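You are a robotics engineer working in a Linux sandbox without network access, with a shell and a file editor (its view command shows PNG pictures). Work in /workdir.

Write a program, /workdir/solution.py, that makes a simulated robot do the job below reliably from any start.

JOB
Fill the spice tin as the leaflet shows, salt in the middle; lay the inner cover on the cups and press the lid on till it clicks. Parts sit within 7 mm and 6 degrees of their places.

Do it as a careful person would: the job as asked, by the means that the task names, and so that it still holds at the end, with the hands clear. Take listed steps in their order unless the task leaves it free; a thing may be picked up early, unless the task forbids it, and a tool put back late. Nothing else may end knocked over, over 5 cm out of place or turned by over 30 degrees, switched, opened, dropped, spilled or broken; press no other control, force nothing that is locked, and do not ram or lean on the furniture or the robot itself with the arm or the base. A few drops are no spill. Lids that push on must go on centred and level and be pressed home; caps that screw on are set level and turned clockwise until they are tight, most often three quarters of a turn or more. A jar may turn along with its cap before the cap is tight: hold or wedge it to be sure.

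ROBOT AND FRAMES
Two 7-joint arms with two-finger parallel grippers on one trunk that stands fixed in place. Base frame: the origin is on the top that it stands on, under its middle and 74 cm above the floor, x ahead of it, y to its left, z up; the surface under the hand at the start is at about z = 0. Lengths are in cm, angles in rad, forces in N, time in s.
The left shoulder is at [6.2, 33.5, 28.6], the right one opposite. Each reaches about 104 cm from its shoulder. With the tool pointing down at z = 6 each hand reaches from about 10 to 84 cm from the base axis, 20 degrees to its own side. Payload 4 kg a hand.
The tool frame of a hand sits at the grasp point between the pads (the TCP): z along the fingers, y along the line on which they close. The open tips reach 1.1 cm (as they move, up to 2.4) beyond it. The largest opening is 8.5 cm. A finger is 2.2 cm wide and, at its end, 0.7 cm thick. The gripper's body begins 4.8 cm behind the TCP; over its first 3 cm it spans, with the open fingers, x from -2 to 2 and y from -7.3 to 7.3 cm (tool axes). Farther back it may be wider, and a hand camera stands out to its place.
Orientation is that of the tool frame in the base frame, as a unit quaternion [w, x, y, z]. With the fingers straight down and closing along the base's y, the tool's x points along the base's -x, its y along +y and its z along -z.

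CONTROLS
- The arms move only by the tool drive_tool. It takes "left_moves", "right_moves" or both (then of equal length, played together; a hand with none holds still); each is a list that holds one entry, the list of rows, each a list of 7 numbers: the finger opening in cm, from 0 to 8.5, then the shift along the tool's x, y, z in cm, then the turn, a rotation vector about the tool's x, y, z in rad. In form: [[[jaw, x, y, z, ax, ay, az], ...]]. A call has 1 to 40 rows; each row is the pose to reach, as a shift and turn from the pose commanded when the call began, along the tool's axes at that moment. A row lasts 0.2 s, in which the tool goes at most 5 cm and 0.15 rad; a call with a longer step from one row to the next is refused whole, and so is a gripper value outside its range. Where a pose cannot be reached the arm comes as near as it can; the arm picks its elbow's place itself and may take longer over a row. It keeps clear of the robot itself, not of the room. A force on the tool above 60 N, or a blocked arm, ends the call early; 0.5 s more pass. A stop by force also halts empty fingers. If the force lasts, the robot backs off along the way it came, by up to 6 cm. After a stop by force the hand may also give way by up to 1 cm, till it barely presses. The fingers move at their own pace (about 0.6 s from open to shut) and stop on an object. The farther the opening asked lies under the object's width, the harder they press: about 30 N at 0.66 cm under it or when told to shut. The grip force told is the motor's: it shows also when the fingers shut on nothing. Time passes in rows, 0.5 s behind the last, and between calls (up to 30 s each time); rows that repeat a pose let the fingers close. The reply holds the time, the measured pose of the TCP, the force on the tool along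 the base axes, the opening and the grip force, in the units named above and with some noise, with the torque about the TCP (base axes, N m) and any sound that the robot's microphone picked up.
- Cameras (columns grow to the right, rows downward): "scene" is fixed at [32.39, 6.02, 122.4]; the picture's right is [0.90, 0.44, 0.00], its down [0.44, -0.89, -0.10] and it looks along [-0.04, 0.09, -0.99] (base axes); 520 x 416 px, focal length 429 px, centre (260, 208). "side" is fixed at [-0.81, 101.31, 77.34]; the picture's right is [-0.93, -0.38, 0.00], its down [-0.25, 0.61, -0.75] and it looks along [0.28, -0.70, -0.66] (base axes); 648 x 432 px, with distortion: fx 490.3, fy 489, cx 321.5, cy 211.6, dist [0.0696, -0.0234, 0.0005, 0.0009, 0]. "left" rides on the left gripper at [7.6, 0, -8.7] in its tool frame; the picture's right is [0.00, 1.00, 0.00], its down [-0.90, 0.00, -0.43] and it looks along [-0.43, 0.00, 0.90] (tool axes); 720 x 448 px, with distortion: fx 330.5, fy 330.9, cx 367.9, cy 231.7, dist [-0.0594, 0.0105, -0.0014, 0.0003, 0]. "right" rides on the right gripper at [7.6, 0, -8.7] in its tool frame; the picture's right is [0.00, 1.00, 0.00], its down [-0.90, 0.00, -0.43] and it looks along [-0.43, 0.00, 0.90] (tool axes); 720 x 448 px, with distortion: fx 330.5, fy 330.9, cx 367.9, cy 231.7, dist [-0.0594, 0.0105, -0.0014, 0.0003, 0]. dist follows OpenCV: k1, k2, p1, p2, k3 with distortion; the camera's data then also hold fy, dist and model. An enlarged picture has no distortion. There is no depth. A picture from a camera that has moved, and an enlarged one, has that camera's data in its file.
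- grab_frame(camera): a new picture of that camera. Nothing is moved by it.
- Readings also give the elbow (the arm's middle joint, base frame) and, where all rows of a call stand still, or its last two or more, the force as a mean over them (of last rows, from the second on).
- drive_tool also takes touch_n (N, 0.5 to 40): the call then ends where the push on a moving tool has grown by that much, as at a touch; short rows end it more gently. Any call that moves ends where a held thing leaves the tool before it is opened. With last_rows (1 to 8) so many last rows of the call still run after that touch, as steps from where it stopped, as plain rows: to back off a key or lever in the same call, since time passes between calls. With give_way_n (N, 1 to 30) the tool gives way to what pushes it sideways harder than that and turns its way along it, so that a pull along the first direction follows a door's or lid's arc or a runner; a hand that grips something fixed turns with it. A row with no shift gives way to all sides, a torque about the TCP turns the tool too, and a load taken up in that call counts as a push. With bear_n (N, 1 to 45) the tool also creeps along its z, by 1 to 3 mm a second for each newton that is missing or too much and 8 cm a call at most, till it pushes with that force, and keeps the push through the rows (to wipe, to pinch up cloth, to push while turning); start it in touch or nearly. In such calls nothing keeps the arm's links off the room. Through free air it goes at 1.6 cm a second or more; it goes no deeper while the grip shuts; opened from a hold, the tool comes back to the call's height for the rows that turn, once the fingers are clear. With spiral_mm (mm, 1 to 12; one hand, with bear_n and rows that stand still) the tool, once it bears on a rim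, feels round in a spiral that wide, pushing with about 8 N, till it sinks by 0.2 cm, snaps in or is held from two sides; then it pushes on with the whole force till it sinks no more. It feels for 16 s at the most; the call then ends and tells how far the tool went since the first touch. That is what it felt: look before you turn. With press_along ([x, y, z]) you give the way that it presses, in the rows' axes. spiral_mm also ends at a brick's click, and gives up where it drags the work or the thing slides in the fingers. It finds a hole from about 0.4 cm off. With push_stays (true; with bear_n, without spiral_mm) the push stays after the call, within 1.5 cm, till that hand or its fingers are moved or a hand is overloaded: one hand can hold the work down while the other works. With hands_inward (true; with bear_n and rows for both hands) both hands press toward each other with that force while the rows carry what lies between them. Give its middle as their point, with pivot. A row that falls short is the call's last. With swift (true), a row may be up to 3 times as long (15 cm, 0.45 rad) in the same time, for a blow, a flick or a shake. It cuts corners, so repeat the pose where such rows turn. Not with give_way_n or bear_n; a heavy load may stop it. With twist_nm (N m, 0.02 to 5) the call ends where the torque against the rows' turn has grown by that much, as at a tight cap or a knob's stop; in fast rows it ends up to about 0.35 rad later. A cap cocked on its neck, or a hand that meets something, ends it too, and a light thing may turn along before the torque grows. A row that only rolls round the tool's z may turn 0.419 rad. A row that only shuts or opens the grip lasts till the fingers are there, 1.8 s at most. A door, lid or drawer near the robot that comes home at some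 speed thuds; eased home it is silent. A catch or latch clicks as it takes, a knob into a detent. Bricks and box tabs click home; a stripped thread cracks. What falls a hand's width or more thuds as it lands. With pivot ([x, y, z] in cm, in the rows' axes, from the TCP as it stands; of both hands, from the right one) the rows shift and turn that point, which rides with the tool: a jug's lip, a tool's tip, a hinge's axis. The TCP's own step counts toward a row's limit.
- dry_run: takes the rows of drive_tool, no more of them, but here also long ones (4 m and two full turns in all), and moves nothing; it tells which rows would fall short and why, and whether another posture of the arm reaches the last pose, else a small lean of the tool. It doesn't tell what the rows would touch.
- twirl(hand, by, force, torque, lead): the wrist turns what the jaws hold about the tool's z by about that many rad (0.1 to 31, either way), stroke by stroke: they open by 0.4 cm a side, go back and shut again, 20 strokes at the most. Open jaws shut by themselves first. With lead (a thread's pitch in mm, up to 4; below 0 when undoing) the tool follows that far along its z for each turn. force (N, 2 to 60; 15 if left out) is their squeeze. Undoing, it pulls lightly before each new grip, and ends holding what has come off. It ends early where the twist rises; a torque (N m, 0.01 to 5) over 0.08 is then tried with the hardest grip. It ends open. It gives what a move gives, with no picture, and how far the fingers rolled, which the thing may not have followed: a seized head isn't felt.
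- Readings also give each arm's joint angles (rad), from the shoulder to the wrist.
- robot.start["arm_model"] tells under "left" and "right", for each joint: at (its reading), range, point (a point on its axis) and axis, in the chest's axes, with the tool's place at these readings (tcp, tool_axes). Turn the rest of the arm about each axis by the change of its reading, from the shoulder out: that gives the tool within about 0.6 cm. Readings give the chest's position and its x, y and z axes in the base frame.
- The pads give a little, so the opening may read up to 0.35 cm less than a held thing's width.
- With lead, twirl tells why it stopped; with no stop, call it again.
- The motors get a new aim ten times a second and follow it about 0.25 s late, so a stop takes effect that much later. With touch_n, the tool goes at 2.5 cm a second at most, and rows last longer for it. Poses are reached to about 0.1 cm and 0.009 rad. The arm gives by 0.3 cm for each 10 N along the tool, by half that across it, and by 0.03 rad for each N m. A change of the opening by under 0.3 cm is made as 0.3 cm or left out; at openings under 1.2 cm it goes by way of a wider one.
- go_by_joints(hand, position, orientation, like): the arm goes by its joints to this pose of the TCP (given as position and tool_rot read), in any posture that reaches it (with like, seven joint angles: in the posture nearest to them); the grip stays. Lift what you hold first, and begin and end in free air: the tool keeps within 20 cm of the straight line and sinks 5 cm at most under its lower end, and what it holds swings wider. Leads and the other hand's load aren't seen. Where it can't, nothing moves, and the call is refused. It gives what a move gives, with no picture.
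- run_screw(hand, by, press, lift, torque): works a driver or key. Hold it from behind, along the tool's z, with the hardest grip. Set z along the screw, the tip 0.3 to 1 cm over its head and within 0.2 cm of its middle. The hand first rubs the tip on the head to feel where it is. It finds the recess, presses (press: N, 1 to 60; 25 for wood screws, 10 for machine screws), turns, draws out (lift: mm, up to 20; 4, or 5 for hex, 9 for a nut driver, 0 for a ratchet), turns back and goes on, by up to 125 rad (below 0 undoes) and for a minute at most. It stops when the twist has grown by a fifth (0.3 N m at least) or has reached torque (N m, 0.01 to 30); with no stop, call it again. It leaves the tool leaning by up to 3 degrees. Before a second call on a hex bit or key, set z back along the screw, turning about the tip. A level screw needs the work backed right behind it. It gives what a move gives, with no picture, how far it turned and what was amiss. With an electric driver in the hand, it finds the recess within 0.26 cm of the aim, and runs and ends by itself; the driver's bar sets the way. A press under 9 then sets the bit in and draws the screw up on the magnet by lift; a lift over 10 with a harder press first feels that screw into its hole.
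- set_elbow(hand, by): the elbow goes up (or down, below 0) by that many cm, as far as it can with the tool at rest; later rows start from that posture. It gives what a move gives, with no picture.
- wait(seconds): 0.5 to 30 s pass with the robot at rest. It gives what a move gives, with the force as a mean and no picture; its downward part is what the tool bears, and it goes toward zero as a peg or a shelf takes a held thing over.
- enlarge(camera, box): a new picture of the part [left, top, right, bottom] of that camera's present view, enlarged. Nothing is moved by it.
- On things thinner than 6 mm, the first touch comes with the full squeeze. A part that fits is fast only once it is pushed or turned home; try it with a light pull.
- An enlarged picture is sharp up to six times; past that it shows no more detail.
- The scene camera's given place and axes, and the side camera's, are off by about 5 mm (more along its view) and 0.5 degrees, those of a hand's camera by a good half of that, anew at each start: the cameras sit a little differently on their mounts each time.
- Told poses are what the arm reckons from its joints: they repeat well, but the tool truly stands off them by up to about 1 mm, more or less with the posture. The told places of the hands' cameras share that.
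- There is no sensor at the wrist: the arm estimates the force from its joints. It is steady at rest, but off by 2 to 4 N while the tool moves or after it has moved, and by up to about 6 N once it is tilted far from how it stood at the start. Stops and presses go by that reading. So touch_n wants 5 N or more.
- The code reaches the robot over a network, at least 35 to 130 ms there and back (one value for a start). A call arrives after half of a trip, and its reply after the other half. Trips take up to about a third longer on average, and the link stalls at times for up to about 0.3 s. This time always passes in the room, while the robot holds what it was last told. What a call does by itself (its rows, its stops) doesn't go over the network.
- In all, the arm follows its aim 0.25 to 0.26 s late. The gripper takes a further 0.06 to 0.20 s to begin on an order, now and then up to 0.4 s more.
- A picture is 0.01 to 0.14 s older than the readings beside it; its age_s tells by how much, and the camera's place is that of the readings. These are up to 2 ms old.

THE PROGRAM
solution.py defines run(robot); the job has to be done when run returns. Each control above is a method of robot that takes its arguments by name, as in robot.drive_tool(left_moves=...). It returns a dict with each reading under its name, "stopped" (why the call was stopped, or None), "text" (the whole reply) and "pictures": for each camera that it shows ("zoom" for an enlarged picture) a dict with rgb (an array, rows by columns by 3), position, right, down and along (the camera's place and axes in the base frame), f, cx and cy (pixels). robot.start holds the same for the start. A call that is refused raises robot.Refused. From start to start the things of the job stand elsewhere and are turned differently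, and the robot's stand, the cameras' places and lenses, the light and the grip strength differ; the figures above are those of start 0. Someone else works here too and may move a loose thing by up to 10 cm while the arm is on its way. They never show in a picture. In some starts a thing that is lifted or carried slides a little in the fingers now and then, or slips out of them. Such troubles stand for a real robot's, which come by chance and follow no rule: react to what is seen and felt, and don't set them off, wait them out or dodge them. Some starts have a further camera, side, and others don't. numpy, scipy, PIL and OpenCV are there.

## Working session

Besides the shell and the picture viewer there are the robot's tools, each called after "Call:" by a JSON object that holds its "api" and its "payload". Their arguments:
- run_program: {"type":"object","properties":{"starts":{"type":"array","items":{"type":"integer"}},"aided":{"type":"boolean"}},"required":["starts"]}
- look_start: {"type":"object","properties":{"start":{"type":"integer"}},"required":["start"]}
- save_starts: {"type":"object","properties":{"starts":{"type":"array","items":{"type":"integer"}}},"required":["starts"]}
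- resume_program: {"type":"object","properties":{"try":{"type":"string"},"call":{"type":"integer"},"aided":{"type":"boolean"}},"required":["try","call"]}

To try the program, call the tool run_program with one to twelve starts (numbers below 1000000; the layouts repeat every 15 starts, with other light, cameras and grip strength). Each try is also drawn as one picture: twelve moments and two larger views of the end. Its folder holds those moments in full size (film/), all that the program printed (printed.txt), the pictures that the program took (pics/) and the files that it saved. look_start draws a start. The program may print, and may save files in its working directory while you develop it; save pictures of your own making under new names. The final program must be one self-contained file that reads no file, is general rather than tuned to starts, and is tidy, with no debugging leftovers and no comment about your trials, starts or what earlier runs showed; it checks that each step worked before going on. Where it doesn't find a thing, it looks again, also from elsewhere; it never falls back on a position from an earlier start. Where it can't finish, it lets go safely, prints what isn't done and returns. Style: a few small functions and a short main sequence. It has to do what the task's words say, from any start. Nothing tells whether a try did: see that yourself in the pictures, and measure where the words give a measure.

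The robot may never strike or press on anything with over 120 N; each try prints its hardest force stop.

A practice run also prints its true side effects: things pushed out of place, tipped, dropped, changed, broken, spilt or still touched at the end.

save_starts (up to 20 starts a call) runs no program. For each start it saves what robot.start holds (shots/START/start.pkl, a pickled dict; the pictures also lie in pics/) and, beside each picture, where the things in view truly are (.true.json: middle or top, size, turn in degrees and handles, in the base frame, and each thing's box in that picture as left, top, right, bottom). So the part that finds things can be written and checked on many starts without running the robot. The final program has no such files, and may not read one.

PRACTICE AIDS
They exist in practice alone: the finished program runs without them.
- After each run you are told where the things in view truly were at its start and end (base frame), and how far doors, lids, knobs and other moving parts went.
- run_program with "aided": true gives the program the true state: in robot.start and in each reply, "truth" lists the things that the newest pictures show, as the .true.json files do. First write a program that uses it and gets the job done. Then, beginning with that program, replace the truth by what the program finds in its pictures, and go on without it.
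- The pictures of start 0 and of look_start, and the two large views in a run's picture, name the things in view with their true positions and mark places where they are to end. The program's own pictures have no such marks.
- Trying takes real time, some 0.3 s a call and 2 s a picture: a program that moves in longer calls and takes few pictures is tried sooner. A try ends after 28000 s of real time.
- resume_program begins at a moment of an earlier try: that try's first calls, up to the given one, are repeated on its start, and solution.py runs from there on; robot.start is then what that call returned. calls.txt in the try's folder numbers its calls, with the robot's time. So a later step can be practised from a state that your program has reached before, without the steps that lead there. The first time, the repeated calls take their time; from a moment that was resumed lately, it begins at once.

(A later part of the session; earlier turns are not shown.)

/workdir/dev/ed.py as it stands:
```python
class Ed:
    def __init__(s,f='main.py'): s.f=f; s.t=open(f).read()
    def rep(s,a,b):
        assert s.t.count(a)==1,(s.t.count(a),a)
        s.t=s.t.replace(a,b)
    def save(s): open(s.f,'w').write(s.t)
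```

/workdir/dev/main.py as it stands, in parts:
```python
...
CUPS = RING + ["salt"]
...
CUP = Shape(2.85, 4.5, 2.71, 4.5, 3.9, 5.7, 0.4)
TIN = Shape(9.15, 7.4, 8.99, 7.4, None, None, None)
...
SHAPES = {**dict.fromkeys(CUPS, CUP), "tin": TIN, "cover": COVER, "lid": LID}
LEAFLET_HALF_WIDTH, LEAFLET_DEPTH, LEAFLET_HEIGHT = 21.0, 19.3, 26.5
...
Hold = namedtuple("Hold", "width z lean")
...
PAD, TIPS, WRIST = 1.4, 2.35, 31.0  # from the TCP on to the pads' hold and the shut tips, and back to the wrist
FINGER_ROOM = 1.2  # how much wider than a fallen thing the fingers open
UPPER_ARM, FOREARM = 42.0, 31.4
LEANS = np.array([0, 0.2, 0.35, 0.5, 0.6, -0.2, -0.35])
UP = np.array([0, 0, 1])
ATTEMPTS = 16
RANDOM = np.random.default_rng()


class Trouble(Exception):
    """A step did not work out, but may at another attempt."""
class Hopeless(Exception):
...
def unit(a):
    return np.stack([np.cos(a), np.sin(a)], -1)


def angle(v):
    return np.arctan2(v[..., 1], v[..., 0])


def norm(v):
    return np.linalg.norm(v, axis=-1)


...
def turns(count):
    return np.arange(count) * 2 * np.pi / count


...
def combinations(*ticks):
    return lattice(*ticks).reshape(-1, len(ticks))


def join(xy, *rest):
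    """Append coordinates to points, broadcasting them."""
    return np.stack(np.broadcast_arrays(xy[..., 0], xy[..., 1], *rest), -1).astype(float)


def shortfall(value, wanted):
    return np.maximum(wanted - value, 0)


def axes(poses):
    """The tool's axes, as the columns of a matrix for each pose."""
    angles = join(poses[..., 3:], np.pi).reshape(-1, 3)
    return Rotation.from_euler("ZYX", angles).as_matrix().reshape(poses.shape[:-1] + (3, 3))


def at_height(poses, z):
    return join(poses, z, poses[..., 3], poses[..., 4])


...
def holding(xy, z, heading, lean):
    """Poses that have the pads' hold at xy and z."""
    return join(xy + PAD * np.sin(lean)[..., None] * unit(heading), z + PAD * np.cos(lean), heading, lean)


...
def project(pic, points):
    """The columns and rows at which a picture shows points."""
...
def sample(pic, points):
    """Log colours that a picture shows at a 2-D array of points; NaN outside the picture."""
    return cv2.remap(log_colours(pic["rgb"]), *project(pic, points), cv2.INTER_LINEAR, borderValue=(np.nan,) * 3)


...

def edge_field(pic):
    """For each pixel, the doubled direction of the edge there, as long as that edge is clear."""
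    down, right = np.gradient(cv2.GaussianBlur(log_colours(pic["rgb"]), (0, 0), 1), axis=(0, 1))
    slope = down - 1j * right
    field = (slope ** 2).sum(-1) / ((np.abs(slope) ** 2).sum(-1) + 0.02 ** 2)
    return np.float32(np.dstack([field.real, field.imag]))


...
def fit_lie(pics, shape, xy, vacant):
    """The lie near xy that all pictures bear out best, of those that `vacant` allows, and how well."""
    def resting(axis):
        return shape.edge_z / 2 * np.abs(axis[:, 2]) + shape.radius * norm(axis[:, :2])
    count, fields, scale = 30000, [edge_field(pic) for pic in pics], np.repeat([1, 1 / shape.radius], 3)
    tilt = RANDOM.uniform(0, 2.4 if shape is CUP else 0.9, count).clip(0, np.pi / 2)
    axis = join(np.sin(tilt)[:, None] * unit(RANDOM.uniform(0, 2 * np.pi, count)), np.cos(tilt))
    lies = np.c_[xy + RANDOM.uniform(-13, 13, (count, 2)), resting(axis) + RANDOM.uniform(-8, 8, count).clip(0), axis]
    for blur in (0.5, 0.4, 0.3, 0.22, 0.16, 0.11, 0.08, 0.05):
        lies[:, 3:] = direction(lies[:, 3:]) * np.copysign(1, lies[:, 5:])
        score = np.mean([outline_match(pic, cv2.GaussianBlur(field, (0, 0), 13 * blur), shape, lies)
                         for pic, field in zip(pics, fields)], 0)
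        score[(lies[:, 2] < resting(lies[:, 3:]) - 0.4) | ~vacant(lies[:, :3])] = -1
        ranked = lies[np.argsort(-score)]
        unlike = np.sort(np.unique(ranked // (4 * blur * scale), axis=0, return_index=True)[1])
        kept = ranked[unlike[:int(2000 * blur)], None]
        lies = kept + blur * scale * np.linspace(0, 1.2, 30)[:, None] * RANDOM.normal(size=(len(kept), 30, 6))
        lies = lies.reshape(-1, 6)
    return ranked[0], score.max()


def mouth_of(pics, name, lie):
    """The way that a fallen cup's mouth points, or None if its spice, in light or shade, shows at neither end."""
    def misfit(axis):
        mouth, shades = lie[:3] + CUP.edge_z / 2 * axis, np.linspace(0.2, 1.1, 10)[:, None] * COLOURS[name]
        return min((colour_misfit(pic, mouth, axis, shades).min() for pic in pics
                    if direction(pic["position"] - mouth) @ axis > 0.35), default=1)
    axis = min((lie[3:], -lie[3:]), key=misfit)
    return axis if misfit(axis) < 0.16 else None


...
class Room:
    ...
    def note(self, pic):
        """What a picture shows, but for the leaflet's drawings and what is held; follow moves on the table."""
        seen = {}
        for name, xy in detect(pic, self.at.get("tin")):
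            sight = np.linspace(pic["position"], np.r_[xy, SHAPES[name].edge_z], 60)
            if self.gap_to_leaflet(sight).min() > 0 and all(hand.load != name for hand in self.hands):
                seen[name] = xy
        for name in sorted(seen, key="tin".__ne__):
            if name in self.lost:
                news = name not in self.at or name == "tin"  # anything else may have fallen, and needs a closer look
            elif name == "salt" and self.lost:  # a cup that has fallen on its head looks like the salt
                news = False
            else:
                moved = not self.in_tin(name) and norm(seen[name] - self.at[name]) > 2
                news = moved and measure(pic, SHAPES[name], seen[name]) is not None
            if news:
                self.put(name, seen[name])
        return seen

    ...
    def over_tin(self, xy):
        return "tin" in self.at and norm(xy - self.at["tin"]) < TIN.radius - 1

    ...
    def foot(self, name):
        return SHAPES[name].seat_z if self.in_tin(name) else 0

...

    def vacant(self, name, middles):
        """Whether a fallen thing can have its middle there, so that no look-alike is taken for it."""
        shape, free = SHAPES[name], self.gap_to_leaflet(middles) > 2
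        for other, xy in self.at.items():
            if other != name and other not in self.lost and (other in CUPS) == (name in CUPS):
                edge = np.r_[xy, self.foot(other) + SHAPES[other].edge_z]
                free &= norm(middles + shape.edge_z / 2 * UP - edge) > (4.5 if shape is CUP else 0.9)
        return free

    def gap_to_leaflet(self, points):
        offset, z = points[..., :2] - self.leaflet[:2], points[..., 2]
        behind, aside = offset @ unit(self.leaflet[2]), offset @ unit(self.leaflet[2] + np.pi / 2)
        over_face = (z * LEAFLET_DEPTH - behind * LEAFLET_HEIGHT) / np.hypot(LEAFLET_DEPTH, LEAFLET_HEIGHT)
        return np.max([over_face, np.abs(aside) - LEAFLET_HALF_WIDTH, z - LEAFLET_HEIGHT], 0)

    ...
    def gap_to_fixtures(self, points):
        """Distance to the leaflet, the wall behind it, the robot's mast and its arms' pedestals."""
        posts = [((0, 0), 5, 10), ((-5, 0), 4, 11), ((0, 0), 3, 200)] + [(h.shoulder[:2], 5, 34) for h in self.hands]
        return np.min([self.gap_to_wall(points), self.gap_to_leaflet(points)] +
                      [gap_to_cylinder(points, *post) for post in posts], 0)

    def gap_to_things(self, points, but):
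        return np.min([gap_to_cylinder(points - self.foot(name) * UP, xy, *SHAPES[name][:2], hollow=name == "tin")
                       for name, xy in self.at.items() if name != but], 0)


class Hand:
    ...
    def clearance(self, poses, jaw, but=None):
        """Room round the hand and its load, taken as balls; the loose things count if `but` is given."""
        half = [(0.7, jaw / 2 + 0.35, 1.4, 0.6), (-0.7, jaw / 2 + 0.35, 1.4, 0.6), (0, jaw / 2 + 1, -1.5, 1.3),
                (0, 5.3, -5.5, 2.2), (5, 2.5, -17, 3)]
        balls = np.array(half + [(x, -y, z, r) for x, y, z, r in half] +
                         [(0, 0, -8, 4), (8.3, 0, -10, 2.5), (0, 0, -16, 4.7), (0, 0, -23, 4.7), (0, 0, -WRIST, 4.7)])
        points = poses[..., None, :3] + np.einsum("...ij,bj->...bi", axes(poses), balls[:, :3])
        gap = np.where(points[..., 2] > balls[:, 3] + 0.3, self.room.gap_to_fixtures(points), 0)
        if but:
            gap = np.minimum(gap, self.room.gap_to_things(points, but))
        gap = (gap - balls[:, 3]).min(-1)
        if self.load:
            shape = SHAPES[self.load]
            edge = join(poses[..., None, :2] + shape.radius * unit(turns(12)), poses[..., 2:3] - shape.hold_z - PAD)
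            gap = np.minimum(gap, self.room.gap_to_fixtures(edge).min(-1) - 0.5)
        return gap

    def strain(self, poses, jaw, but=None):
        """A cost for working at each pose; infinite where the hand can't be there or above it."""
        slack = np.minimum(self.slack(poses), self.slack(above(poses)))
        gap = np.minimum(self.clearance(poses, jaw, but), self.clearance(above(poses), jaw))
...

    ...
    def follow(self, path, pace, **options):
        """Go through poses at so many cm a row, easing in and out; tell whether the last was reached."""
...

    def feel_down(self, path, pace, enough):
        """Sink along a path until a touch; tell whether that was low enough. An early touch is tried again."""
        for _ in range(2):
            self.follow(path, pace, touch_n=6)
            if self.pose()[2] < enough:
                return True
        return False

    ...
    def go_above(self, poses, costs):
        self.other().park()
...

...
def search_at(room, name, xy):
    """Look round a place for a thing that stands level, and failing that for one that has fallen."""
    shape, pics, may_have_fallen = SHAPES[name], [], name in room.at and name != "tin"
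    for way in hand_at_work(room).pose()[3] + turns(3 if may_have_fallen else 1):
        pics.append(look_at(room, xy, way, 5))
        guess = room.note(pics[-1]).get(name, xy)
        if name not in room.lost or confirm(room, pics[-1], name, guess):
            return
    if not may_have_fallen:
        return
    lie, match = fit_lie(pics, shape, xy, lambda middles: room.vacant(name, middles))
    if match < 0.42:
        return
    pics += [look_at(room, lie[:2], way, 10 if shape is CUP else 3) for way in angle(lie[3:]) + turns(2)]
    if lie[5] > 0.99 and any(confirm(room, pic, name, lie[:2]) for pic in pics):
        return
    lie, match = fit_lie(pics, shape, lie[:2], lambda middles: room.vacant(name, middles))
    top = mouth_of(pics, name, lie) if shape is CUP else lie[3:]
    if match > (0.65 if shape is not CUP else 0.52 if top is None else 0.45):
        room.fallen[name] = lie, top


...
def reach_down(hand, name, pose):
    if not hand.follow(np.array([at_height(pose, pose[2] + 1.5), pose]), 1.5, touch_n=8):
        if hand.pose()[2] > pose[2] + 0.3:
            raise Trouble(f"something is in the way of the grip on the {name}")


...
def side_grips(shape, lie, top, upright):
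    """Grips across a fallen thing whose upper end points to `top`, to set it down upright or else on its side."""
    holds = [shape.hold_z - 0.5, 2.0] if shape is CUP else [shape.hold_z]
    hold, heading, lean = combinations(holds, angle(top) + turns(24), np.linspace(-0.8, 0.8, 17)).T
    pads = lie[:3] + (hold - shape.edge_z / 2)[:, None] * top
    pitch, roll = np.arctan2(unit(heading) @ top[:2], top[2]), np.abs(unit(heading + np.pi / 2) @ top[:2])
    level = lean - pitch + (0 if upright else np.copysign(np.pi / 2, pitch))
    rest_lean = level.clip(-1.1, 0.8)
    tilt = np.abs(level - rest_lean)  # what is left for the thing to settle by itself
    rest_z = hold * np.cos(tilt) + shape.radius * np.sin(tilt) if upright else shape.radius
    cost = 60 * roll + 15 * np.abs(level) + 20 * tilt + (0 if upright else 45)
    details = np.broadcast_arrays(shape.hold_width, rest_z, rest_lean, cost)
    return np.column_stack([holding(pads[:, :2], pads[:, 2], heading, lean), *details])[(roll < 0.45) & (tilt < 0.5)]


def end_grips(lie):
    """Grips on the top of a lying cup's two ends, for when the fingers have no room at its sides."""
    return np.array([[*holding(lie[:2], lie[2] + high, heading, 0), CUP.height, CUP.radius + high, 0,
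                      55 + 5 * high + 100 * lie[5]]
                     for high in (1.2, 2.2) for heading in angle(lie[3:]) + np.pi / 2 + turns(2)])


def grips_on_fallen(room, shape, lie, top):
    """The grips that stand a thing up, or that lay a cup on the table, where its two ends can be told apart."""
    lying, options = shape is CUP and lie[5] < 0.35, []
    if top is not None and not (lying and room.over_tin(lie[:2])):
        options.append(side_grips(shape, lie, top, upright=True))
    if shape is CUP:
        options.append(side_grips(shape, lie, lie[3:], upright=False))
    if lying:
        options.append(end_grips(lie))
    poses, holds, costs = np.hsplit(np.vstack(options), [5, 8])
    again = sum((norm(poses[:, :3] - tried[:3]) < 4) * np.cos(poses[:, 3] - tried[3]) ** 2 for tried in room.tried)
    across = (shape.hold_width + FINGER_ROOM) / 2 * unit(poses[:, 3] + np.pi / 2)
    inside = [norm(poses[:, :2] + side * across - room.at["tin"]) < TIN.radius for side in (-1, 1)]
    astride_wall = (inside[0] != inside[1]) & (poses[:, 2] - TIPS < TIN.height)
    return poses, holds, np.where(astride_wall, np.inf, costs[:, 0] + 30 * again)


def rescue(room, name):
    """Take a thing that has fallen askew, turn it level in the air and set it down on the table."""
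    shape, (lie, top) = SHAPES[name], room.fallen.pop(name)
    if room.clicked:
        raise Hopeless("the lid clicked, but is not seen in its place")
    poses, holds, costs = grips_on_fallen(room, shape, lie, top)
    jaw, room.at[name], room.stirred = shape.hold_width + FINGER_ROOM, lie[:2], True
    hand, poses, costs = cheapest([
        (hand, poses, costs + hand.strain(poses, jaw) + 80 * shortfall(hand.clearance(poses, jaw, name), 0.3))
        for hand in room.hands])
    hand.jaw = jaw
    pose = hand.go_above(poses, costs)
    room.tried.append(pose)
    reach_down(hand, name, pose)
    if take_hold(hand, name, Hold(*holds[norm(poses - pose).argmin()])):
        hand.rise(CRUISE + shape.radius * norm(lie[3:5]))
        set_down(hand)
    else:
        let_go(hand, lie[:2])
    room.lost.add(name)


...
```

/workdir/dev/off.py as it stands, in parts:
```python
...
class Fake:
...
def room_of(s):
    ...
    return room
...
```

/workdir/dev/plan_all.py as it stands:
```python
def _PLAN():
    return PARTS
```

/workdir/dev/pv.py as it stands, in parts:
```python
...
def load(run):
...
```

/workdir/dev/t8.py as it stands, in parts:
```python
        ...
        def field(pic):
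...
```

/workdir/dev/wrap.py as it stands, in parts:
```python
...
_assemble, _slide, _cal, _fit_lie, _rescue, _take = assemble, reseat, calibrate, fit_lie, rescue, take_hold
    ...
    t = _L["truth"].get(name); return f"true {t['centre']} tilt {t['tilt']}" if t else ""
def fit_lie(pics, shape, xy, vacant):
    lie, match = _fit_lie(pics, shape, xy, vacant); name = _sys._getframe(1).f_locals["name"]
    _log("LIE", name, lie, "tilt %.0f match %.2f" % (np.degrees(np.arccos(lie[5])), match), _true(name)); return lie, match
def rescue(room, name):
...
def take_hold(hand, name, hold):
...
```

```bash
cd /workdir/dev; cat > e3.py <<'E'
from ed import Ed
e=Ed()
e.rep('''def edge_field(pic):
    """For each pixel, the doubled direction of the edge there, as long as that edge is clear."""
''','''def edge_field(pic, known_edges):
    """For each pixel, the doubled direction of the edge there, as long as that edge is clear and unexplained."""
''')
e.rep('''    return np.float32(np.dstack([field.real, field.imag]))
''','''    known = [np.int32(np.column_stack(project(pic, edge)).clip(-5000, 5000)) for edge in known_edges]
    return cv2.polylines(np.float32(np.dstack([field.real, field.imag])), known, True, (0, 0), 6)
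''')
e.rep('''def fit_lie(pics, shape, xy, vacant):
    """The lie near xy that all pictures bear out best, of those that `vacant` allows, and how well."""
''','''def fit_lie(room, pics, name, xy):
    """The lie near xy that all pictures bear out best, and how well they do."""
''')
e.rep('''    count, fields, scale = 30000, [edge_field(pic) for pic in pics], np.repeat([1, 1 / shape.radius], 3)
''','''    shape, fields = SHAPES[name], [edge_field(pic, room.edges(name)) for pic in pics]
    count, scale = 30000, np.repeat([1, 1 / shape.radius], 3)
''')
e.rep('''| ~vacant(lies[:, :3])] = -1''','''| ~room.can_lie(name, lies[:, :3])] = -1''')
e.rep('''    """The way that a fallen cup's mouth points, or None if its spice, in light or shade, shows at neither end."""
''','''    """The way that a fallen cup's mouth points, or None if neither end looks clearly more like its spice."""
''')
e.rep('''> 0.35), default=1)
    axis = min((lie[3:], -lie[3:]), key=misfit)
    return axis if misfit(axis) < 0.16 else None
''','''> 0.35), default=0.26)
    axis = min((lie[3:], -lie[3:]), key=misfit)
    return axis if misfit(axis) < 0.6 * misfit(-axis) else None
''')
a=e.t.index('    def vacant('); b=e.t.index('    def gap_to_leaflet')
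e.t=e.t[:a]+'''    def edges(self, but):
        """The round edges of the things whose places are known."""
        return [join(xy + SHAPES[name].edge_radius * unit(turns(48)), self.foot(name) + SHAPES[name].edge_z)
                for name, xy in self.at.items() if name != but and name not in self.lost]

    def can_lie(self, name, middles):
        """Whether a fallen thing can have its middle there: not in mid-air, and not inside another thing."""
        gap = self.gap_to_things(middles, name)
        borne = np.minimum(gap, middles[:, 2]) < SHAPES[name].radius + 0.9
        return borne & (np.minimum(gap, self.gap_to_fixtures(middles)) > (1.2 if name in CUPS else 0))

'''+e.t[b:]
e.rep('''            if name in self.lost:
                news = name not in self.at or name == "tin"  # anything else may have fallen, and needs a closer look
''','''            if name != "tin" and self.over_tin(seen[name]):  # things get there only by hand
                news = False
            elif name in self.lost:
                news = name not in self.at or name == "tin"  # anything else may have fallen, and needs a closer look
''')
e.rep('''    lie, match = fit_lie(pics, shape, xy, lambda middles: room.vacant(name, middles))
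    if match < 0.42:
''','''    lie, match = fit_lie(room, pics, name, xy)
    if match < 0.38:
''')
e.rep('''    lie, match = fit_lie(pics, shape, lie[:2], lambda middles: room.vacant(name, middles))
    top = mouth_of(pics, name, lie) if shape is CUP else lie[3:]
    if match > (0.65 if shape is not CUP else 0.52 if top is None else 0.45):
        room.fallen[name] = lie, top
''','''    lie, match = fit_lie(room, pics, name, lie[:2])
    if match > 0.42:
        room.fallen[name] = lie, mouth_of(pics, name, lie) if shape is CUP else lie[3:]
''')
e.rep('''        half = [(0.7, jaw / 2 + 0.35, 1.4, 0.6), (-0.7, jaw / 2 + 0.35, 1.4, 0.6), (0, jaw / 2 + 1, -1.5, 1.3),
                (0, 5.3, -5.5, 2.2), (5, 2.5, -17, 3)]
        balls = np.array(half + [(x, -y, z, r) for x, y, z, r in half] +
                         [(0, 0, -8, 4), (8.3, 0, -10, 2.5), (0, 0, -16, 4.7), (0, 0, -23, 4.7), (0, 0, -WRIST, 4.7)])
        points = poses[..., None, :3] + np.einsum("...ij,bj->...bi", axes(poses), balls[:, :3])
        gap = np.where(points[..., 2] > balls[:, 3] + 0.3, self.room.gap_to_fixtures(points), 0)
        if but:
            gap = np.minimum(gap, self.room.gap_to_things(points, but))
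        gap = (gap - balls[:, 3]).min(-1)
''','''        x, y, z, radius, travel = BALLS.T
        in_tool = np.stack(np.broadcast_arrays(x, y + np.multiply.outer(jaw, travel), z), -1)
        points = poses[..., None, :3] + in_tool @ np.swapaxes(axes(poses), -1, -2)
        gap = np.where(points[..., 2] > radius + 0.3, self.room.gap_to_fixtures(points), 0)
        if but:
            gap = np.minimum(gap, self.room.gap_to_things(points, but))
        gap = (gap - radius).min(-1)
''')
e.rep('''UPPER_ARM, FOREARM = 42.0, 31.4
''','''UPPER_ARM, FOREARM = 42.0, 31.4
# The hand as balls: place in the tool frame, radius, and how far each moves with the opening.
BALLS = np.array([(x, side * y, z, radius, side * travel) for side in (-1, 1) for x, y, z, radius, travel in [
    (0.7, 0.35, 1.4, 0.6, 0.5), (-0.7, 0.35, 1.4, 0.6, 0.5), (0, 1, -1.5, 1.3, 0.5), (0, 5.3, -5.5, 2.2, 0),
    (5, 2.5, -17, 3, 0)]] + [(0, 0, -8, 4, 0), (8.3, 0, -10, 2.5, 0)] + [(0, 0, -z, 4.7, 0) for z in (16, 23, WRIST)])
''')
e.rep('''"""Room round the hand and its load, taken as balls; the loose things count if `but` is given."""''','''"""Room round the hand and its load; the loose things count too if `but` names one to leave out."""''')
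e.rep('''    def feel_down(self, path, pace, enough):''','''    def feel_down(self, path, pace, enough, force=6):''')
e.rep('''self.follow(path, pace, touch_n=6)''','''self.follow(path, pace, touch_n=force)''')
e.rep('''    if not hand.follow(np.array([at_height(pose, pose[2] + 1.5), pose]), 1.5, touch_n=8):
        if hand.pose()[2] > pose[2] + 0.3:
            raise Trouble(f"something is in the way of the grip on the {name}")
''','''    if not hand.feel_down(np.array([at_height(pose, pose[2] + 1.5), pose]), 1.5, pose[2] + 0.3, force=8):
        raise Trouble(f"something is in the way of the grip on the {name}")
''')
e.rep('''    holds = [shape.hold_z - 0.5, 2.0] if shape is CUP else [shape.hold_z]
''','''    holds = [shape.hold_z] if shape is not CUP else [3.4, 2.0] if upright else [3.5, 2.25, 1.0]
''')
e.rep('''    return np.array([[*holding(lie[:2], lie[2] + high, heading, 0), CUP.height, CUP.radius + high, 0,
                      55 + 5 * high + 100 * lie[5]]
                     for high in (1.2, 2.2) for heading in angle(lie[3:]) + np.pi / 2 + turns(2)])
''','''    return np.array([[*holding(lie[:2] + aside * unit(heading), lie[2] + high, heading, 0),
                      CUP.height, CUP.radius + high, 0, 55 + 5 * (high + abs(aside)) + 100 * lie[5]] for high, aside, heading
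                     in combinations([1.2, 2.2], [-1.2, 0, 1.2], angle(lie[3:]) + np.pi / 2 + turns(2))])
''')
e.rep('''    poses, holds, costs = np.hsplit(np.vstack(options), [5, 8])
    again = sum((norm(poses[:, :3] - tried[:3]) < 4) * np.cos(poses[:, 3] - tried[3]) ** 2 for tried in room.tried)
    across = (shape.hold_width + FINGER_ROOM) / 2 * unit(poses[:, 3] + np.pi / 2)
    inside = [norm(poses[:, :2] + side * across - room.at["tin"]) < TIN.radius for side in (-1, 1)]
    astride_wall = (inside[0] != inside[1]) & (poses[:, 2] - TIPS < TIN.height)
    return poses, holds, np.where(astride_wall, np.inf, costs[:, 0] + 30 * again)
''','''    poses, holds, costs = np.hsplit(np.vstack(options).repeat(3, 0), [5, 8])
    across, off_centre = unit(poses[:, 3] + np.pi / 2), np.resize([-0.3, 0, 0.3], costs.shape)
    poses[:, :2] += off_centre * across
    fingers = poses[:, :2] + np.multiply.outer([-0.5, 0.5], (holds[:, :1] + FINGER_ROOM) * across)
    astride_wall = np.not_equal(*(norm(fingers - room.at["tin"]) < TIN.radius)) & (poses[:, 2] - TIPS < TIN.height)
    again = sum((norm(poses[:, :3] - tried[:3]) < 4) * np.cos(poses[:, 3] - tried[3]) ** 2 for tried in room.tried)
    return poses, holds, np.where(astride_wall, np.inf, (costs + 20 * np.abs(off_centre))[:, 0] + 30 * again)
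''')
e.rep('''    jaw, room.at[name], room.stirred = shape.hold_width + FINGER_ROOM, lie[:2], True
''','''    jaws, room.at[name], room.stirred = holds[:, 0] + FINGER_ROOM, lie[:2], True
''')
e.rep('''hand.strain(poses, jaw) + 80 * shortfall(hand.clearance(poses, jaw, name), 0.3))''','''hand.strain(poses, jaws) + 80 * shortfall(hand.clearance(poses, jaws, name), 0.3))''')
e.rep('''    hand.jaw = jaw
    pose = hand.go_above(poses, costs)
    room.tried.append(pose)
    reach_down(hand, name, pose)
    if take_hold(hand, name, Hold(*holds[norm(poses - pose).argmin()])):
''','''    pose = hand.go_above(poses, costs)
    hold = Hold(*holds[norm(poses - pose).argmin()])
    hand.jaw = hold.width + FINGER_ROOM
    room.tried.append(pose)
    reach_down(hand, name, pose)
    if take_hold(hand, name, hold):
''')
e.save()
e=Ed('wrap.py')
e.rep('''def fit_lie(pics, shape, xy, vacant):
    lie, match = _fit_lie(pics, shape, xy, vacant); name = _sys._getframe(1).f_locals["name"]
''','''def fit_lie(room, pics, name, xy):
    lie, match = _fit_lie(room, pics, name, xy)
''')
e.save()
E
python3 e3.py; cat > t7.py <<'E'
import sys
from off import *
C=pickle.load(open('ends.pkl','rb')); R={}
def best(room,name,lie,top):
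    poses,holds,costs=grips_on_fallen(room,CUP,lie,top); jaw=holds[:,0]+FINGER_ROOM; out=[]
    for h in room.hands:
        cl=h.clearance(poses,jaw,name); t=costs+h.strain(poses,jaw)+80*shortfall(cl,0.3); i=t.argmin(); out.append((t[i],h.side,poses[i],holds[i],cl[i]))
    return min(out,key=lambda o:o[0])
room=room_of(108)
for k,c in enumerate(C):
    room.lost=set()
    for n,t in c['truth'].items(): room.at[n]=np.array(t['centre'][:2])
    name,lie=c['name'],c['lie']; top=mouth_of(c['pics'],name,lie)
    if norm(lie[:2]-room.at['tin'])>12 and top is not None: continue
    b=best(room,name,lie,top)
    print(k,name,'r %.1f z %.1f'%(norm(lie[:2]-room.at['tin']),lie[2]),'top' if top is not None else None,'cost %.0f'%b[0],*b[1:4],'clear %.2f'%b[4], room.can_lie(name,lie[None,:3]))
room=room_of(108); tin=room.at['tin']; room.lost=set()
for a in np.radians([0,15,30,45,60,75,90]):
    axis=unit(a)
    for r in np.arange(7,3,-0.05):
        c=np.array([r,0]); corners=[c+s*2.25*axis+t*2.85*unit(a+np.pi/2) for s in(-1,1) for t in (-1,1)]
        if max(map(norm,corners))<8.85: break
    b=best(room,'salt',np.r_[tin+c,3.05,axis,0],None); print('angle %.0f r %.2f'%(np.degrees(a),r),'cost %.0f'%b[0],b[2]-np.r_[tin,0,0,0],b[3],'clear %.2f'%b[4])
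E
python3 t7.py
```

```text
4 mustard r 6.0 z 7.1 top cost 59 left [21.57  6.3   8.2   4.61  0.8 ] [ 5.7   2.94 -1.1 ] clear 0.36 [ True]
5 mustard r 23.2 z 2.2 None cost 69 left [19.38 34.6   3.23  5.93  0.8 ] [ 5.7   2.85 -0.7 ] clear 0.32 [False]
8 chilli r 5.0 z 7.0 top cost 13 left [33.92 22.5   8.7  -1.52  0.8 ] [ 5.7   3.4  -0.14] clear 0.56 [ True]
9 turmeric r 4.4 z 3.0 top cost 47 right [26.8  16.74  4.39  0.71  0.  ] [5.7  2.85 0.04] clear 0.56 [ True]
12 coriander r 4.8 z 3.0 top cost 47 left [32.59 16.78  4.53  5.19  0.  ] [ 5.7   2.85 -0.06] clear 1.52 [ True]
13 chilli r 5.8 z 3.0 None cost 48 left [32.2  15.66  4.36 -0.88 -0.1 ] [ 5.7   2.85 -0.04] clear 0.38 [ True]
15 cumin r 5.5 z 3.1 top cost 73 right [26.25 19.04  6.66  6.1   0.  ] [4.5  5.05 0.  ] clear 0.29 [ True]
16 chilli r 9.0 z 9.8 top cost 2 left [35.34 26.18 10.95 -1.57  0.  ] [ 5.7   2.   -0.02] clear 1.85 [ True]
17 cumin r 8.7 z 9.7 top cost 2 left [24.66 12.2  10.84  5.5   0.  ] [5.7 2.  0. ] clear 3.23 [ True]
18 fennel r 5.6 z 3.0 top cost 74 right [26.04 23.16  5.65  2.15  0.  ] [4.5  4.05 0.  ] clear 0.25 [ True]
19 fennel r 5.5 z 3.0 top cost 70 right [19.22 17.89  5.64  2.31  0.  ] [4.5  4.05 0.  ] clear 0.62 [ True]
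20 fennel r 6.0 z 7.3 None cost 64 right [18.53  6.03  9.91  0.86  0.  ] [4.5  4.05 0.  ] clear 1.24 [ True]
21 coriander r 5.4 z 3.8 top cost 13 left [34.83 16.04  5.01  5.33 -0.2 ] [5.7  2.   0.66] clear 0.69 [False]
22 chilli r 5.3 z 3.1 None cost 70 left [28.69 16.41  5.67  6.61  0.  ] [4.5  4.05 0.  ] clear 0.60 [ True]
24 turmeric r 2.7 z 3.1 top cost 47 left [29.78 17.3   4.49  5.85  0.  ] [ 5.7   2.85 -0.07] clear 0.47 [ True]
26 mustard r 8.8 z 9.6 top cost 3 right [28.36 27.97 10.79  0.64  0.  ] [5.7  2.   0.05] clear 3.15 [ True]
27 salt r 5.6 z 7.1 top cost 3 left [30.8  25.25  9.66  1.05  0.  ] [5.7  3.4  0.05] clear 0.38 [ True]
28 coriander r 4.2 z 3.0 top cost 47 left [31.88 16.53  4.48  5.05  0.  ] [ 5.7   2.85 -0.05] clear 1.57 [ True]
31 chilli r 5.3 z 3.0 None cost 75 left [28.84 16.11  5.57  0.09  0.  ] [4.5  4.05 0.  ] clear 0.32 [ True]
33 chilli r 9.0 z 9.8 top cost 2 left [35.22 26.43 10.9  -1.57  0.  ] [ 5.7   2.   -0.03] clear 1.76 [ True]
34 cumin r 5.3 z 3.0 top cost 73 right [26.1  17.37  5.64  6.17  0.  ] [4.5  4.05 0.  ] clear 0.71 [ True]
37 fennel r 5.3 z 3.0 top cost 70 right [26.5  23.21  5.6   2.37  0.  ] [4.5  4.05 0.  ] clear 0.29 [ True]
39 mustard r 5.3 z 7.2 top cost 14 left [25.33 19.44  8.09  0.11  0.7 ] [ 5.7   2.   -0.25] clear 0.60 [ True]
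40 coriander r 5.4 z 3.7 top cost 13 left [19.56 10.69  4.53  3.64 -0.8 ] [5.7  2.   0.09] clear 1.25 [ True]
42 turmeric r 1.7 z 3.0 top cost 48 left [21.54 10.87  4.53  0.57  0.1 ] [5.7  2.85 0.01] clear 0.43 [ True]
angle 0 r 6.10 cost 46 [4.85 0.   4.45 0.   0.  ] [5.7  2.85 0.  ] clear 1.02
angle 15 r 5.65 cost 46 [ 4.44 -0.32  4.45  0.26  0.  ] [5.7  2.85 0.  ] clear 0.59
angle 30 r 5.35 cost 55 [ 4.   -0.44  4.44  0.52 -0.1 ] [ 5.7   2.85 -0.1 ] clear 0.36
angle 45 r 5.20 cost 76 [ 3.93 -0.76  4.42  6.81 -0.2 ] [ 5.7   2.85 -0.2 ] clear 0.27
angle 60 r 5.20 cost 68 [4.16 0.6  5.65 5.76 0.  ] [4.5  4.05 0.  ] clear 0.60
angle 75 r 5.35 cost 62 [5.35 0.   5.65 6.02 0.  ] [4.5  4.05 0.  ] clear 0.49
angle 90 r 5.70 cost 62 [5.7  0.   5.65 6.28 0.  ] [4.5  4.05 0.  ] clear 0.97
```

```bash
cd /workdir/dev; cat > e4.py <<'E'
from ed import Ed
e=Ed()
a=e.t.index('    def edges('); b=e.t.index('    def gap_to_leaflet')
e.t=e.t[:a]+'''    def edges(self):
        """The middles of the round edges of all things whose places are known."""
        return {name: np.r_[xy, self.foot(name) + SHAPES[name].edge_z]
                for name, xy in self.at.items() if name not in self.lost}

    def can_lie(self, name, middles):
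        """Whether a fallen thing can have its middle there: not in mid-air, nor where a look-alike stands."""
        shape = SHAPES[name]
        fits = np.minimum(self.gap_to_things(middles, name), middles[:, 2]) < shape.radius + 1.4
        for other, edge in self.edges().items():
            if (other in CUPS) == (name in CUPS):
                fits &= norm(middles + shape.edge_z / 2 * UP - edge) > (4.5 if shape is CUP else 0.9)
        return fits & (self.gap_to_fixtures(middles) > 1.5)

'''+e.t[b:]
e.rep('''[edge_field(pic, room.edges(name)) for pic in pics]''','''[edge_field(pic, room.edges()) for pic in pics]''')
e.rep('''    known = [np.int32(np.column_stack(project(pic, edge)).clip(-5000, 5000)) for edge in known_edges]
''','''    rings = [middle + join(SHAPES[name].edge_radius * unit(turns(48)), 0) for name, middle in known_edges.items()]
    known = [np.int32(np.column_stack(project(pic, ring)).clip(-5000, 5000)) for ring in rings]
''')
e.save()
E
python3 e4.py; cat > t9.py <<'E'
from off import *
C=pickle.load(open('lies.pkl','rb')); R={}
for k in (0,13,14,15,21,34,45,47,60,64,65,83,85,96,99):
    c=C[k]; s=int(c['run'].split('start')[1])%15+105
    if s not in R: R[s]=room_of(s)
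    room=R[s]; room.lost={c['name']}
    for n,t in c['truth'].items(): room.at[n]=np.array(t['centre'][:2])+RANDOM.normal(size=2)*0.07
    t=time.time(); lie,m=fit_lie(room,c['pics'],c['name'],c['lie'][:2]); print(k,c['name'],lie,'%.2f'%m,c['true'],'%.1fs'%(time.time()-t))
E
python3 t9.py
```

```text
0 chilli [33.66 24.48  7.21  0.04 -0.86  0.5 ] 0.57 [33.8 24.5  7. ] 8.5s
13 chilli [39.83 40.09  1.98 -0.04 -0.02  1.  ] 0.52 [39.8 40.1  2.3] 5.8s
14 chilli [ 46.92 -10.75   3.49   0.48   0.32   0.81] 0.58 [39.8 40.1  2.3] 5.0s
15 chilli [ 48.84 -12.68   6.52   0.51   0.4    0.76] 0.39 [39.8 40.1  2.3] 7.7s
21 fennel [25.98 23.15  2.98  0.83  0.56  0.06] 0.47 [25.9 23.1  3.2] 8.6s
34 fennel [22.02 14.19  8.15 -0.84  0.16  0.53] 0.35 [17.7 11.1  3.2] 7.5s
45 fennel [-10.12  36.23   2.76  -0.01  -1.     0.09] 0.43 [18.2 11.7  3.2] 7.6s
47 coriander [34.85 15.89  3.81 -0.46  0.64  0.62] 0.69 [35.  15.9  3.8] 6.7s
60 cover [30.56 19.26  5.1  -0.1  -0.01  1.  ] 0.40 [28.1 59.1  1. ] 3.4s
64 cover [29.96 19.56  3.7  -0.43 -0.04  0.9 ] 0.46 [28.1 59.1  1. ] 3.2s
65 lid [31.19 17.49  7.84  0.01 -0.12  0.99] 0.57 [31.1 17.4  9. ] 4.6s
83 mustard [24.83 19.25  7.12  0.82  0.06  0.57] 0.52 [24.7 19.4  7. ] 8.1s
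85 lid [29.18 12.9   7.56 -0.03 -0.2   0.98] 0.55 [29.2 12.8  8.6] 5.4s
96 lid [18.28  0.98  4.93 -0.21 -0.42  0.89] 0.46 [18.1  0.6  6. ] 3.5s
99 lid [18.27  1.    5.04 -0.21 -0.41  0.89] 0.48 [18.1  0.6  6. ] 5.4s
```

```bash
cd /workdir/dev; cat main.py wrap.py drop.py plan_all.py > ../solution.py; awk 'length>120{print FILENAME": "FNR}' main.py
```

```text
main.py: 939
```

Call:
{"api": "run_program", "payload": {"starts": [52,54,56,59], "aided": true}}

```text
start 52: the program ran to its end; ended at 1246 s after 679 calls; force stops 0; side effects: none; picture: runs/028_start52/film.png
truly, at the start (base frame, cm): spice tin middle [33.4, 20.0, 3.7], turned -92.0 degrees; salt cup middle [14.8, 44.2, 2.3], turned -69.0 degrees; turmeric cup middle [17.6, 10.9, 2.3], turned -114.0 degrees; chilli cup middle [35.7, 34.4, 2.3], turned -84.0 degrees; coriander cup middle [33.2, 3.3, 2.3], turned -83.0 degrees; mustard seed cup middle [23.9, 44.0, 2.3], turned -106.0 degrees; fennel cup middle [17.3, 23.0, 2.3], turned -73.0 degrees; cumin cup middle [16.2, 0.9, 2.3], turned -84.0 degrees; inner cover middle [38.0, 60.5, 1.0], turned -101.0 degrees; window lid middle [34.2, -22.4, 1.9], turned -123.0 degrees; leaflet middle [60.9, 21.7, 13.3], turned -95.0 degrees
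truly, at the end (base frame, cm): spice tin middle [33.6, 19.9, 3.7], turned -92.0 degrees; salt cup middle [33.4, 19.9, 2.7], turned -106.0 degrees; turmeric cup middle [36.5, 14.7, 2.7], turned -47.0 degrees; chilli cup middle [39.6, 19.8, 2.7], turned -79.0 degrees; coriander cup middle [36.4, 24.9, 2.7], turned -74.0 degrees; mustard seed cup middle [30.5, 25.1, 2.7], turned -95.0 degrees; fennel cup middle [27.6, 19.9, 2.7], turned -95.0 degrees; inner cover middle [33.5, 20.0, 5.9], turned 31.0 degrees; window lid middle [33.6, 19.9, 8.1], turned -105.0 degrees
events: ['DROP coriander at 5', '78s the coriander is not in the fingers', 'reseat coriander 10.38', 'DROP chilli at 7', '136s the chilli is not in the fingers', '174s RESCUE chilli tilt 58 r 5 z 7', 'DROP turmeric at 6', '285s the turmeric is not in the fingers', 'reseat turmeric 3.35', 'DROP cumin at 7', '338s the cumin is not in the fingers', '381s RESCUE cumin tilt 86 r 5 z 3', '413s something is in the way of the grip on the cumin', '454s RESCUE cumin tilt 89 r 5 z 3', '529s RESCUE cumin tilt 87 r 18 z 3', 'DROP fennel at 6', '649s the fennel is not in the fingers', 'reseat fennel 2.03', 'reseat fennel 1.73', 'DROP mustard at 10', '758s the mustard is not in the fingers', 'DROP salt at 3', '840s the salt is not in the fingers', '885s RESCUE salt tilt 4 r 4 z 7', 'DROP cover at 12', '979s the cover is not in the fingers', '1020s RESCUE cover tilt 27 r 16 z 4', 'DROP lid at 15', '1134s the lid is not in the fingers', '1168s RESCUE lid tilt 27 r 13 z 5'] dry 0 elbow 5

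start 54: the program ran to its end; ended at 1335 s after 721 calls; force stops 0; side effects: none; picture: runs/028_start54/film.png
truly, at the start (base frame, cm): spice tin middle [31.6, 19.6, 3.7], turned -92.0 degrees; salt cup middle [13.6, 44.0, 2.3], turned -95.0 degrees; turmeric cup middle [13.2, 13.5, 2.3], turned -119.0 degrees; chilli cup middle [31.9, 34.7, 2.3], turned -115.0 degrees; coriander cup middle [34.3, 4.2, 2.3], turned -76.0 degrees; mustard seed cup middle [37.0, 45.3, 2.3], turned -65.0 degrees; fennel cup middle [15.6, 24.0, 2.3], turned -109.0 degrees; cumin cup middle [18.5, -4.0, 2.3], turned -87.0 degrees; inner cover middle [20.7, 60.4, 1.0], turned -89.0 degrees; window lid middle [29.7, -21.7, 1.9], turned -93.0 degrees; leaflet middle [57.6, 30.8, 13.3], turned -78.0 degrees
truly, at the end (base frame, cm): spice tin middle [31.8, 19.6, 3.7], turned -92.0 degrees; salt cup middle [31.9, 19.7, 2.7], turned -160.0 degrees; turmeric cup middle [34.9, 14.4, 2.7], turned -104.0 degrees; chilli cup middle [37.8, 19.5, 2.7], turned 138.0 degrees; coriander cup middle [34.9, 24.8, 2.7], turned -67.0 degrees; mustard seed cup middle [29.0, 24.9, 2.7], turned 87.0 degrees; fennel cup middle [25.8, 19.7, 2.7], turned 79.0 degrees; cumin cup middle [28.8, 14.4, 2.7], turned -78.0 degrees; inner cover middle [31.9, 19.7, 5.9], turned 131.0 degrees; window lid middle [31.8, 19.6, 8.1], turned -33.0 degrees
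events: ['DROP coriander at 5', '81s the coriander is not in the fingers', 'reseat coriander 9.83', 'DROP chilli at 6', '138s the chilli is not in the fingers', '176s RESCUE chilli tilt 4 r 6 z 7', 'reseat chilli 0.08', 'DROP turmeric at 7', '294s the turmeric is not in the fingers', '331s RESCUE turmeric tilt 82 r 5 z 3', '416s RESCUE turmeric tilt 89 r 17 z 3', 'DROP cumin at 7', '526s the cumin is not in the fingers', '564s RESCUE cumin tilt 87 r 5 z 3', '648s RESCUE cumin tilt 85 r 18 z 3', 'DROP fennel at 9', '802s the fennel is not in the fingers', 'DROP mustard at 11', '874s the mustard is not in the fingers', 'DROP salt at 5', '964s the salt is not in the fingers', '1008s RESCUE salt tilt 2 r 5 z 7', 'reseat coriander 0.41', 'DROP cover at 15', '1125s the cover is not in the fingers', 'DROP lid at 1', '1204s the lid is not in the fingers', '1239s RESCUE lid tilt 8 r 3 z 8'] dry 0 elbow 5

start 56: the program ran to its end; ended at 1144 s after 639 calls; force stops 0; side effects: none; picture: runs/028_start56/film.png
truly, at the start (base frame, cm): spice tin middle [34.9, 20.8, 3.7], turned -87.0 degrees; salt cup middle [12.0, 41.6, 2.3], turned -87.0 degrees; turmeric cup middle [12.2, 15.2, 2.3], turned -101.0 degrees; chilli cup middle [39.4, 35.2, 2.3], turned -91.0 degrees; coriander cup middle [40.4, 5.7, 2.3], turned -127.0 degrees; mustard seed cup middle [29.5, 43.5, 2.3], turned -77.0 degrees; fennel cup middle [17.4, 30.5, 2.3], turned -107.0 degrees; cumin cup middle [18.0, -2.2, 2.3], turned -79.0 degrees; inner cover middle [30.4, 63.0, 1.0], turned -88.0 degrees; window lid middle [40.5, -14.0, 1.9], turned -106.0 degrees; leaflet middle [56.3, 20.9, 13.3], turned -90.0 degrees
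truly, at the end (base frame, cm): spice tin middle [35.2, 20.9, 3.7], turned -87.0 degrees; salt cup middle [35.2, 20.8, 2.7], turned -94.0 degrees; turmeric cup middle [38.3, 15.8, 2.7], turned -77.0 degrees; chilli cup middle [41.1, 20.7, 2.7], turned -120.0 degrees; coriander cup middle [38.1, 26.1, 2.7], turned -129.0 degrees; mustard seed cup middle [32.4, 26.0, 2.7], turned -176.0 degrees; fennel cup middle [29.1, 20.5, 2.7], turned -148.0 degrees; cumin cup middle [32.4, 15.6, 2.7], turned -90.0 degrees; inner cover middle [35.2, 20.9, 5.9], turned 146.0 degrees; window lid middle [35.2, 20.9, 8.1], turned -57.0 degrees
events: ['DROP coriander at 6', '79s the coriander is not in the fingers', 'reseat coriander 9.58', 'DROP chilli at 8', '134s the chilli is not in the fingers', '177s RESCUE chilli tilt 1 r 9 z 10', 'DROP turmeric at 6', '275s the turmeric is not in the fingers', '321s RESCUE turmeric tilt 90 r 5 z 3', '403s RESCUE turmeric tilt 89 r 17 z 3', 'reseat turmeric 0.17', 'DROP cumin at 6', '536s the cumin is not in the fingers', 'reseat cumin 0.42', 'DROP fennel at 6', '606s the fennel is not in the fingers', 'reseat fennel 1.85', 'DROP mustard at 6', '668s the mustard is not in the fingers', 'reseat coriander 0.14', 'DROP salt at 8', '743s the salt is not in the fingers', 'DROP cover at 9', '806s the cover is not in the fingers', '849s RESCUE cover tilt 28 r 16 z 4', 'DROP lid at 3', '1019s the lid is not in the fingers', '1052s RESCUE lid tilt 9 r 4 z 8'] dry 3 elbow 4

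start 59: the program ran to its end; ended at 1509 s after 778 calls; force stops 0; side effects: none; picture: runs/028_start59/film.png
truly, at the start (base frame, cm): spice tin middle [31.5, 19.8, 3.7], turned -91.0 degrees; salt cup middle [16.9, 43.2, 2.3], turned -78.0 degrees; turmeric cup middle [11.3, 12.8, 2.3], turned -76.0 degrees; chilli cup middle [37.7, 34.8, 2.3], turned -90.0 degrees; coriander cup middle [37.5, 2.0, 2.3], turned -117.0 degrees; mustard seed cup middle [25.5, 43.1, 2.3], turned -79.0 degrees; fennel cup middle [16.3, 24.2, 2.3], turned -123.0 degrees; cumin cup middle [12.8, 1.0, 2.3], turned -108.0 degrees; inner cover middle [32.5, 59.9, 1.0], turned -117.0 degrees; window lid middle [27.1, -18.2, 1.9], turned -88.0 degrees; leaflet middle [53.6, 14.8, 13.3], turned -91.0 degrees
truly, at the end (base frame, cm): spice tin middle [31.5, 19.6, 3.7], turned -90.0 degrees; turmeric cup middle [34.7, 14.5, 2.7], turned -21.0 degrees; chilli cup middle [37.5, 19.7, 2.7], turned 3.0 degrees; coriander cup middle [34.3, 24.7, 2.7], turned 28.0 degrees; mustard seed cup middle [28.5, 24.8, 2.7], turned -9.0 degrees; fennel cup middle [25.5, 19.6, 2.7], turned 62.0 degrees; cumin cup middle [28.7, 14.4, 2.7], turned 149.0 degrees; inner cover middle [31.6, 19.6, 5.9], turned 167.0 degrees; window lid middle [31.5, 19.6, 8.1], turned -24.0 degrees
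events: ['DROP coriander at 6', '78s the coriander is not in the fingers', '120s RESCUE coriander tilt 89 r 4 z 3', '203s RESCUE coriander tilt 86 r 19 z 3', 'DROP chilli at 8', '318s the chilli is not in the fingers', '361s RESCUE chilli tilt 88 r 16 z 3', 'DROP turmeric at 5', '475s the turmeric is not in the fingers', 'reseat turmeric 3.41', 'DROP cumin at 6', '538s the cumin is not in the fingers', '570s RESCUE cumin tilt 87 r 6 z 3', '647s RESCUE cumin tilt 86 r 19 z 3', 'DROP fennel at 11', '804s the fennel is not in the fingers', '842s RESCUE fennel tilt 86 r 20 z 3 nomouth', '918s RESCUE fennel tilt 87 r 22 z 3', 'DROP mustard at 10', '1051s the mustard is not in the fingers', '1094s RESCUE mustard tilt 88 r 14 z 3', 'DROP salt at 6', '1229s the salt is not in the fingers', '1266s RESCUE salt tilt 2 r 6 z 7', 'DROP cover at 1', '1359s the cover is not in the fingers', 'DROP lid at 9', '1391s the lid is not in the fingers', '1425s RESCUE lid tilt 27 r 13 z 5'] dry 0 elbow 7
```

```bash
cd /workdir; ls pics start0/pics runs/028_start59 runs/028_start59/film | head -60; python3 -c "
from PIL import Image
a=Image.open('runs/028_start59/film.png'); print(a.size)"
```

```text
pics:

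runs/028_start59:
calls.txt
film
film.png
log.txt
pics
pics.pkl
printed.txt
solution.py

runs/028_start59/film:
00_0s.png
01_77s.png
02_163s.png
03_317s.png
04_529s.png
05_639s.png
06_772s.png
07_963s.png
08_1202s.png
09_1296s.png
10_1390s.png
11_1509s.png

start0/pics:
000_left.json
000_left.png
000_right.json
000_right.png
000_scene.json
000_scene.png
000_side.json
000_side.png
(1280, 1000)
```

View /workdir/runs/028_start59/film.png

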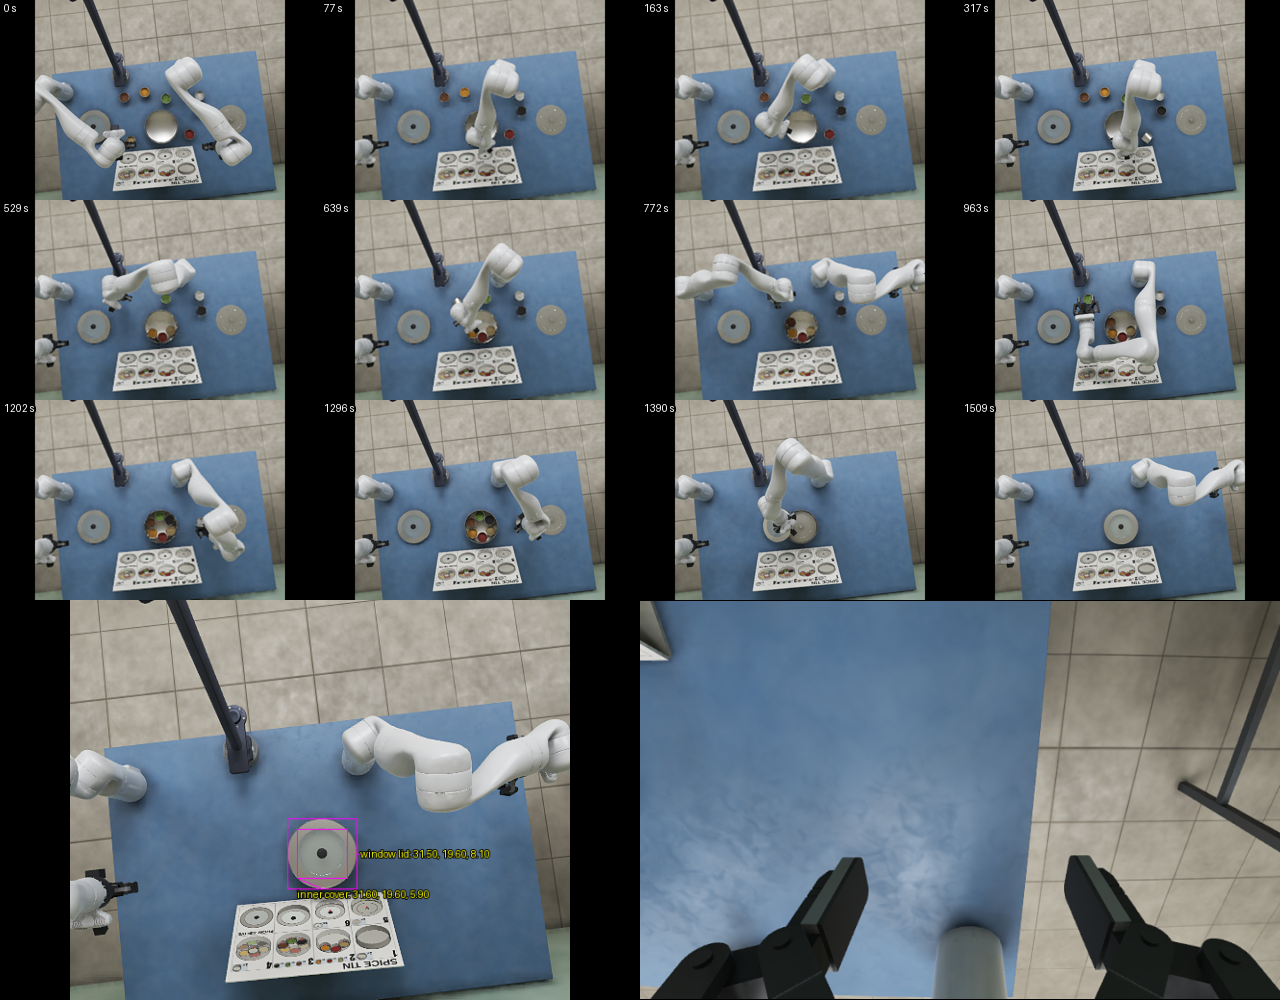

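```bash
cd /workdir/dev; cat > t10.py <<'E'
from off import *; from pv import load, Image
import main
room=room_of(119); P=load('028_start59'); L=room.leaflet
u,v=np.meshgrid(np.linspace(22,-22,1100),np.linspace(1.02,-0.02,850))
pts=join(L[:2]+u[...,None]*unit(L[2]+np.pi/2)+v[...,None]*LEAFLET_DEPTH*unit(L[2]),v*LEAFLET_HEIGHT)
best=max((p for p in P if p['cam']!='scene'),key=lambda p:np.isfinite(sample(p['pic'],pts[::20,::20])).mean())
sc=room.robot.start['pictures']['scene']
a=np.exp(np.nan_to_num(sample(best['pic'],pts)))-20; b=np.exp(np.nan_to_num(sample(sc,pts)))-20
Image.fromarray(np.uint8(np.hstack([a,b]).clip(0,255))).resize((1500,580)).save('m1.png')
E
python3 t10.py; ls -la ../runs/00* | grep -i -E "zoom|leaf" | head; ls ../runs/001*/pics | head
```

```text
ls: cannot access '../runs/001*/pics': No such file or directory
```

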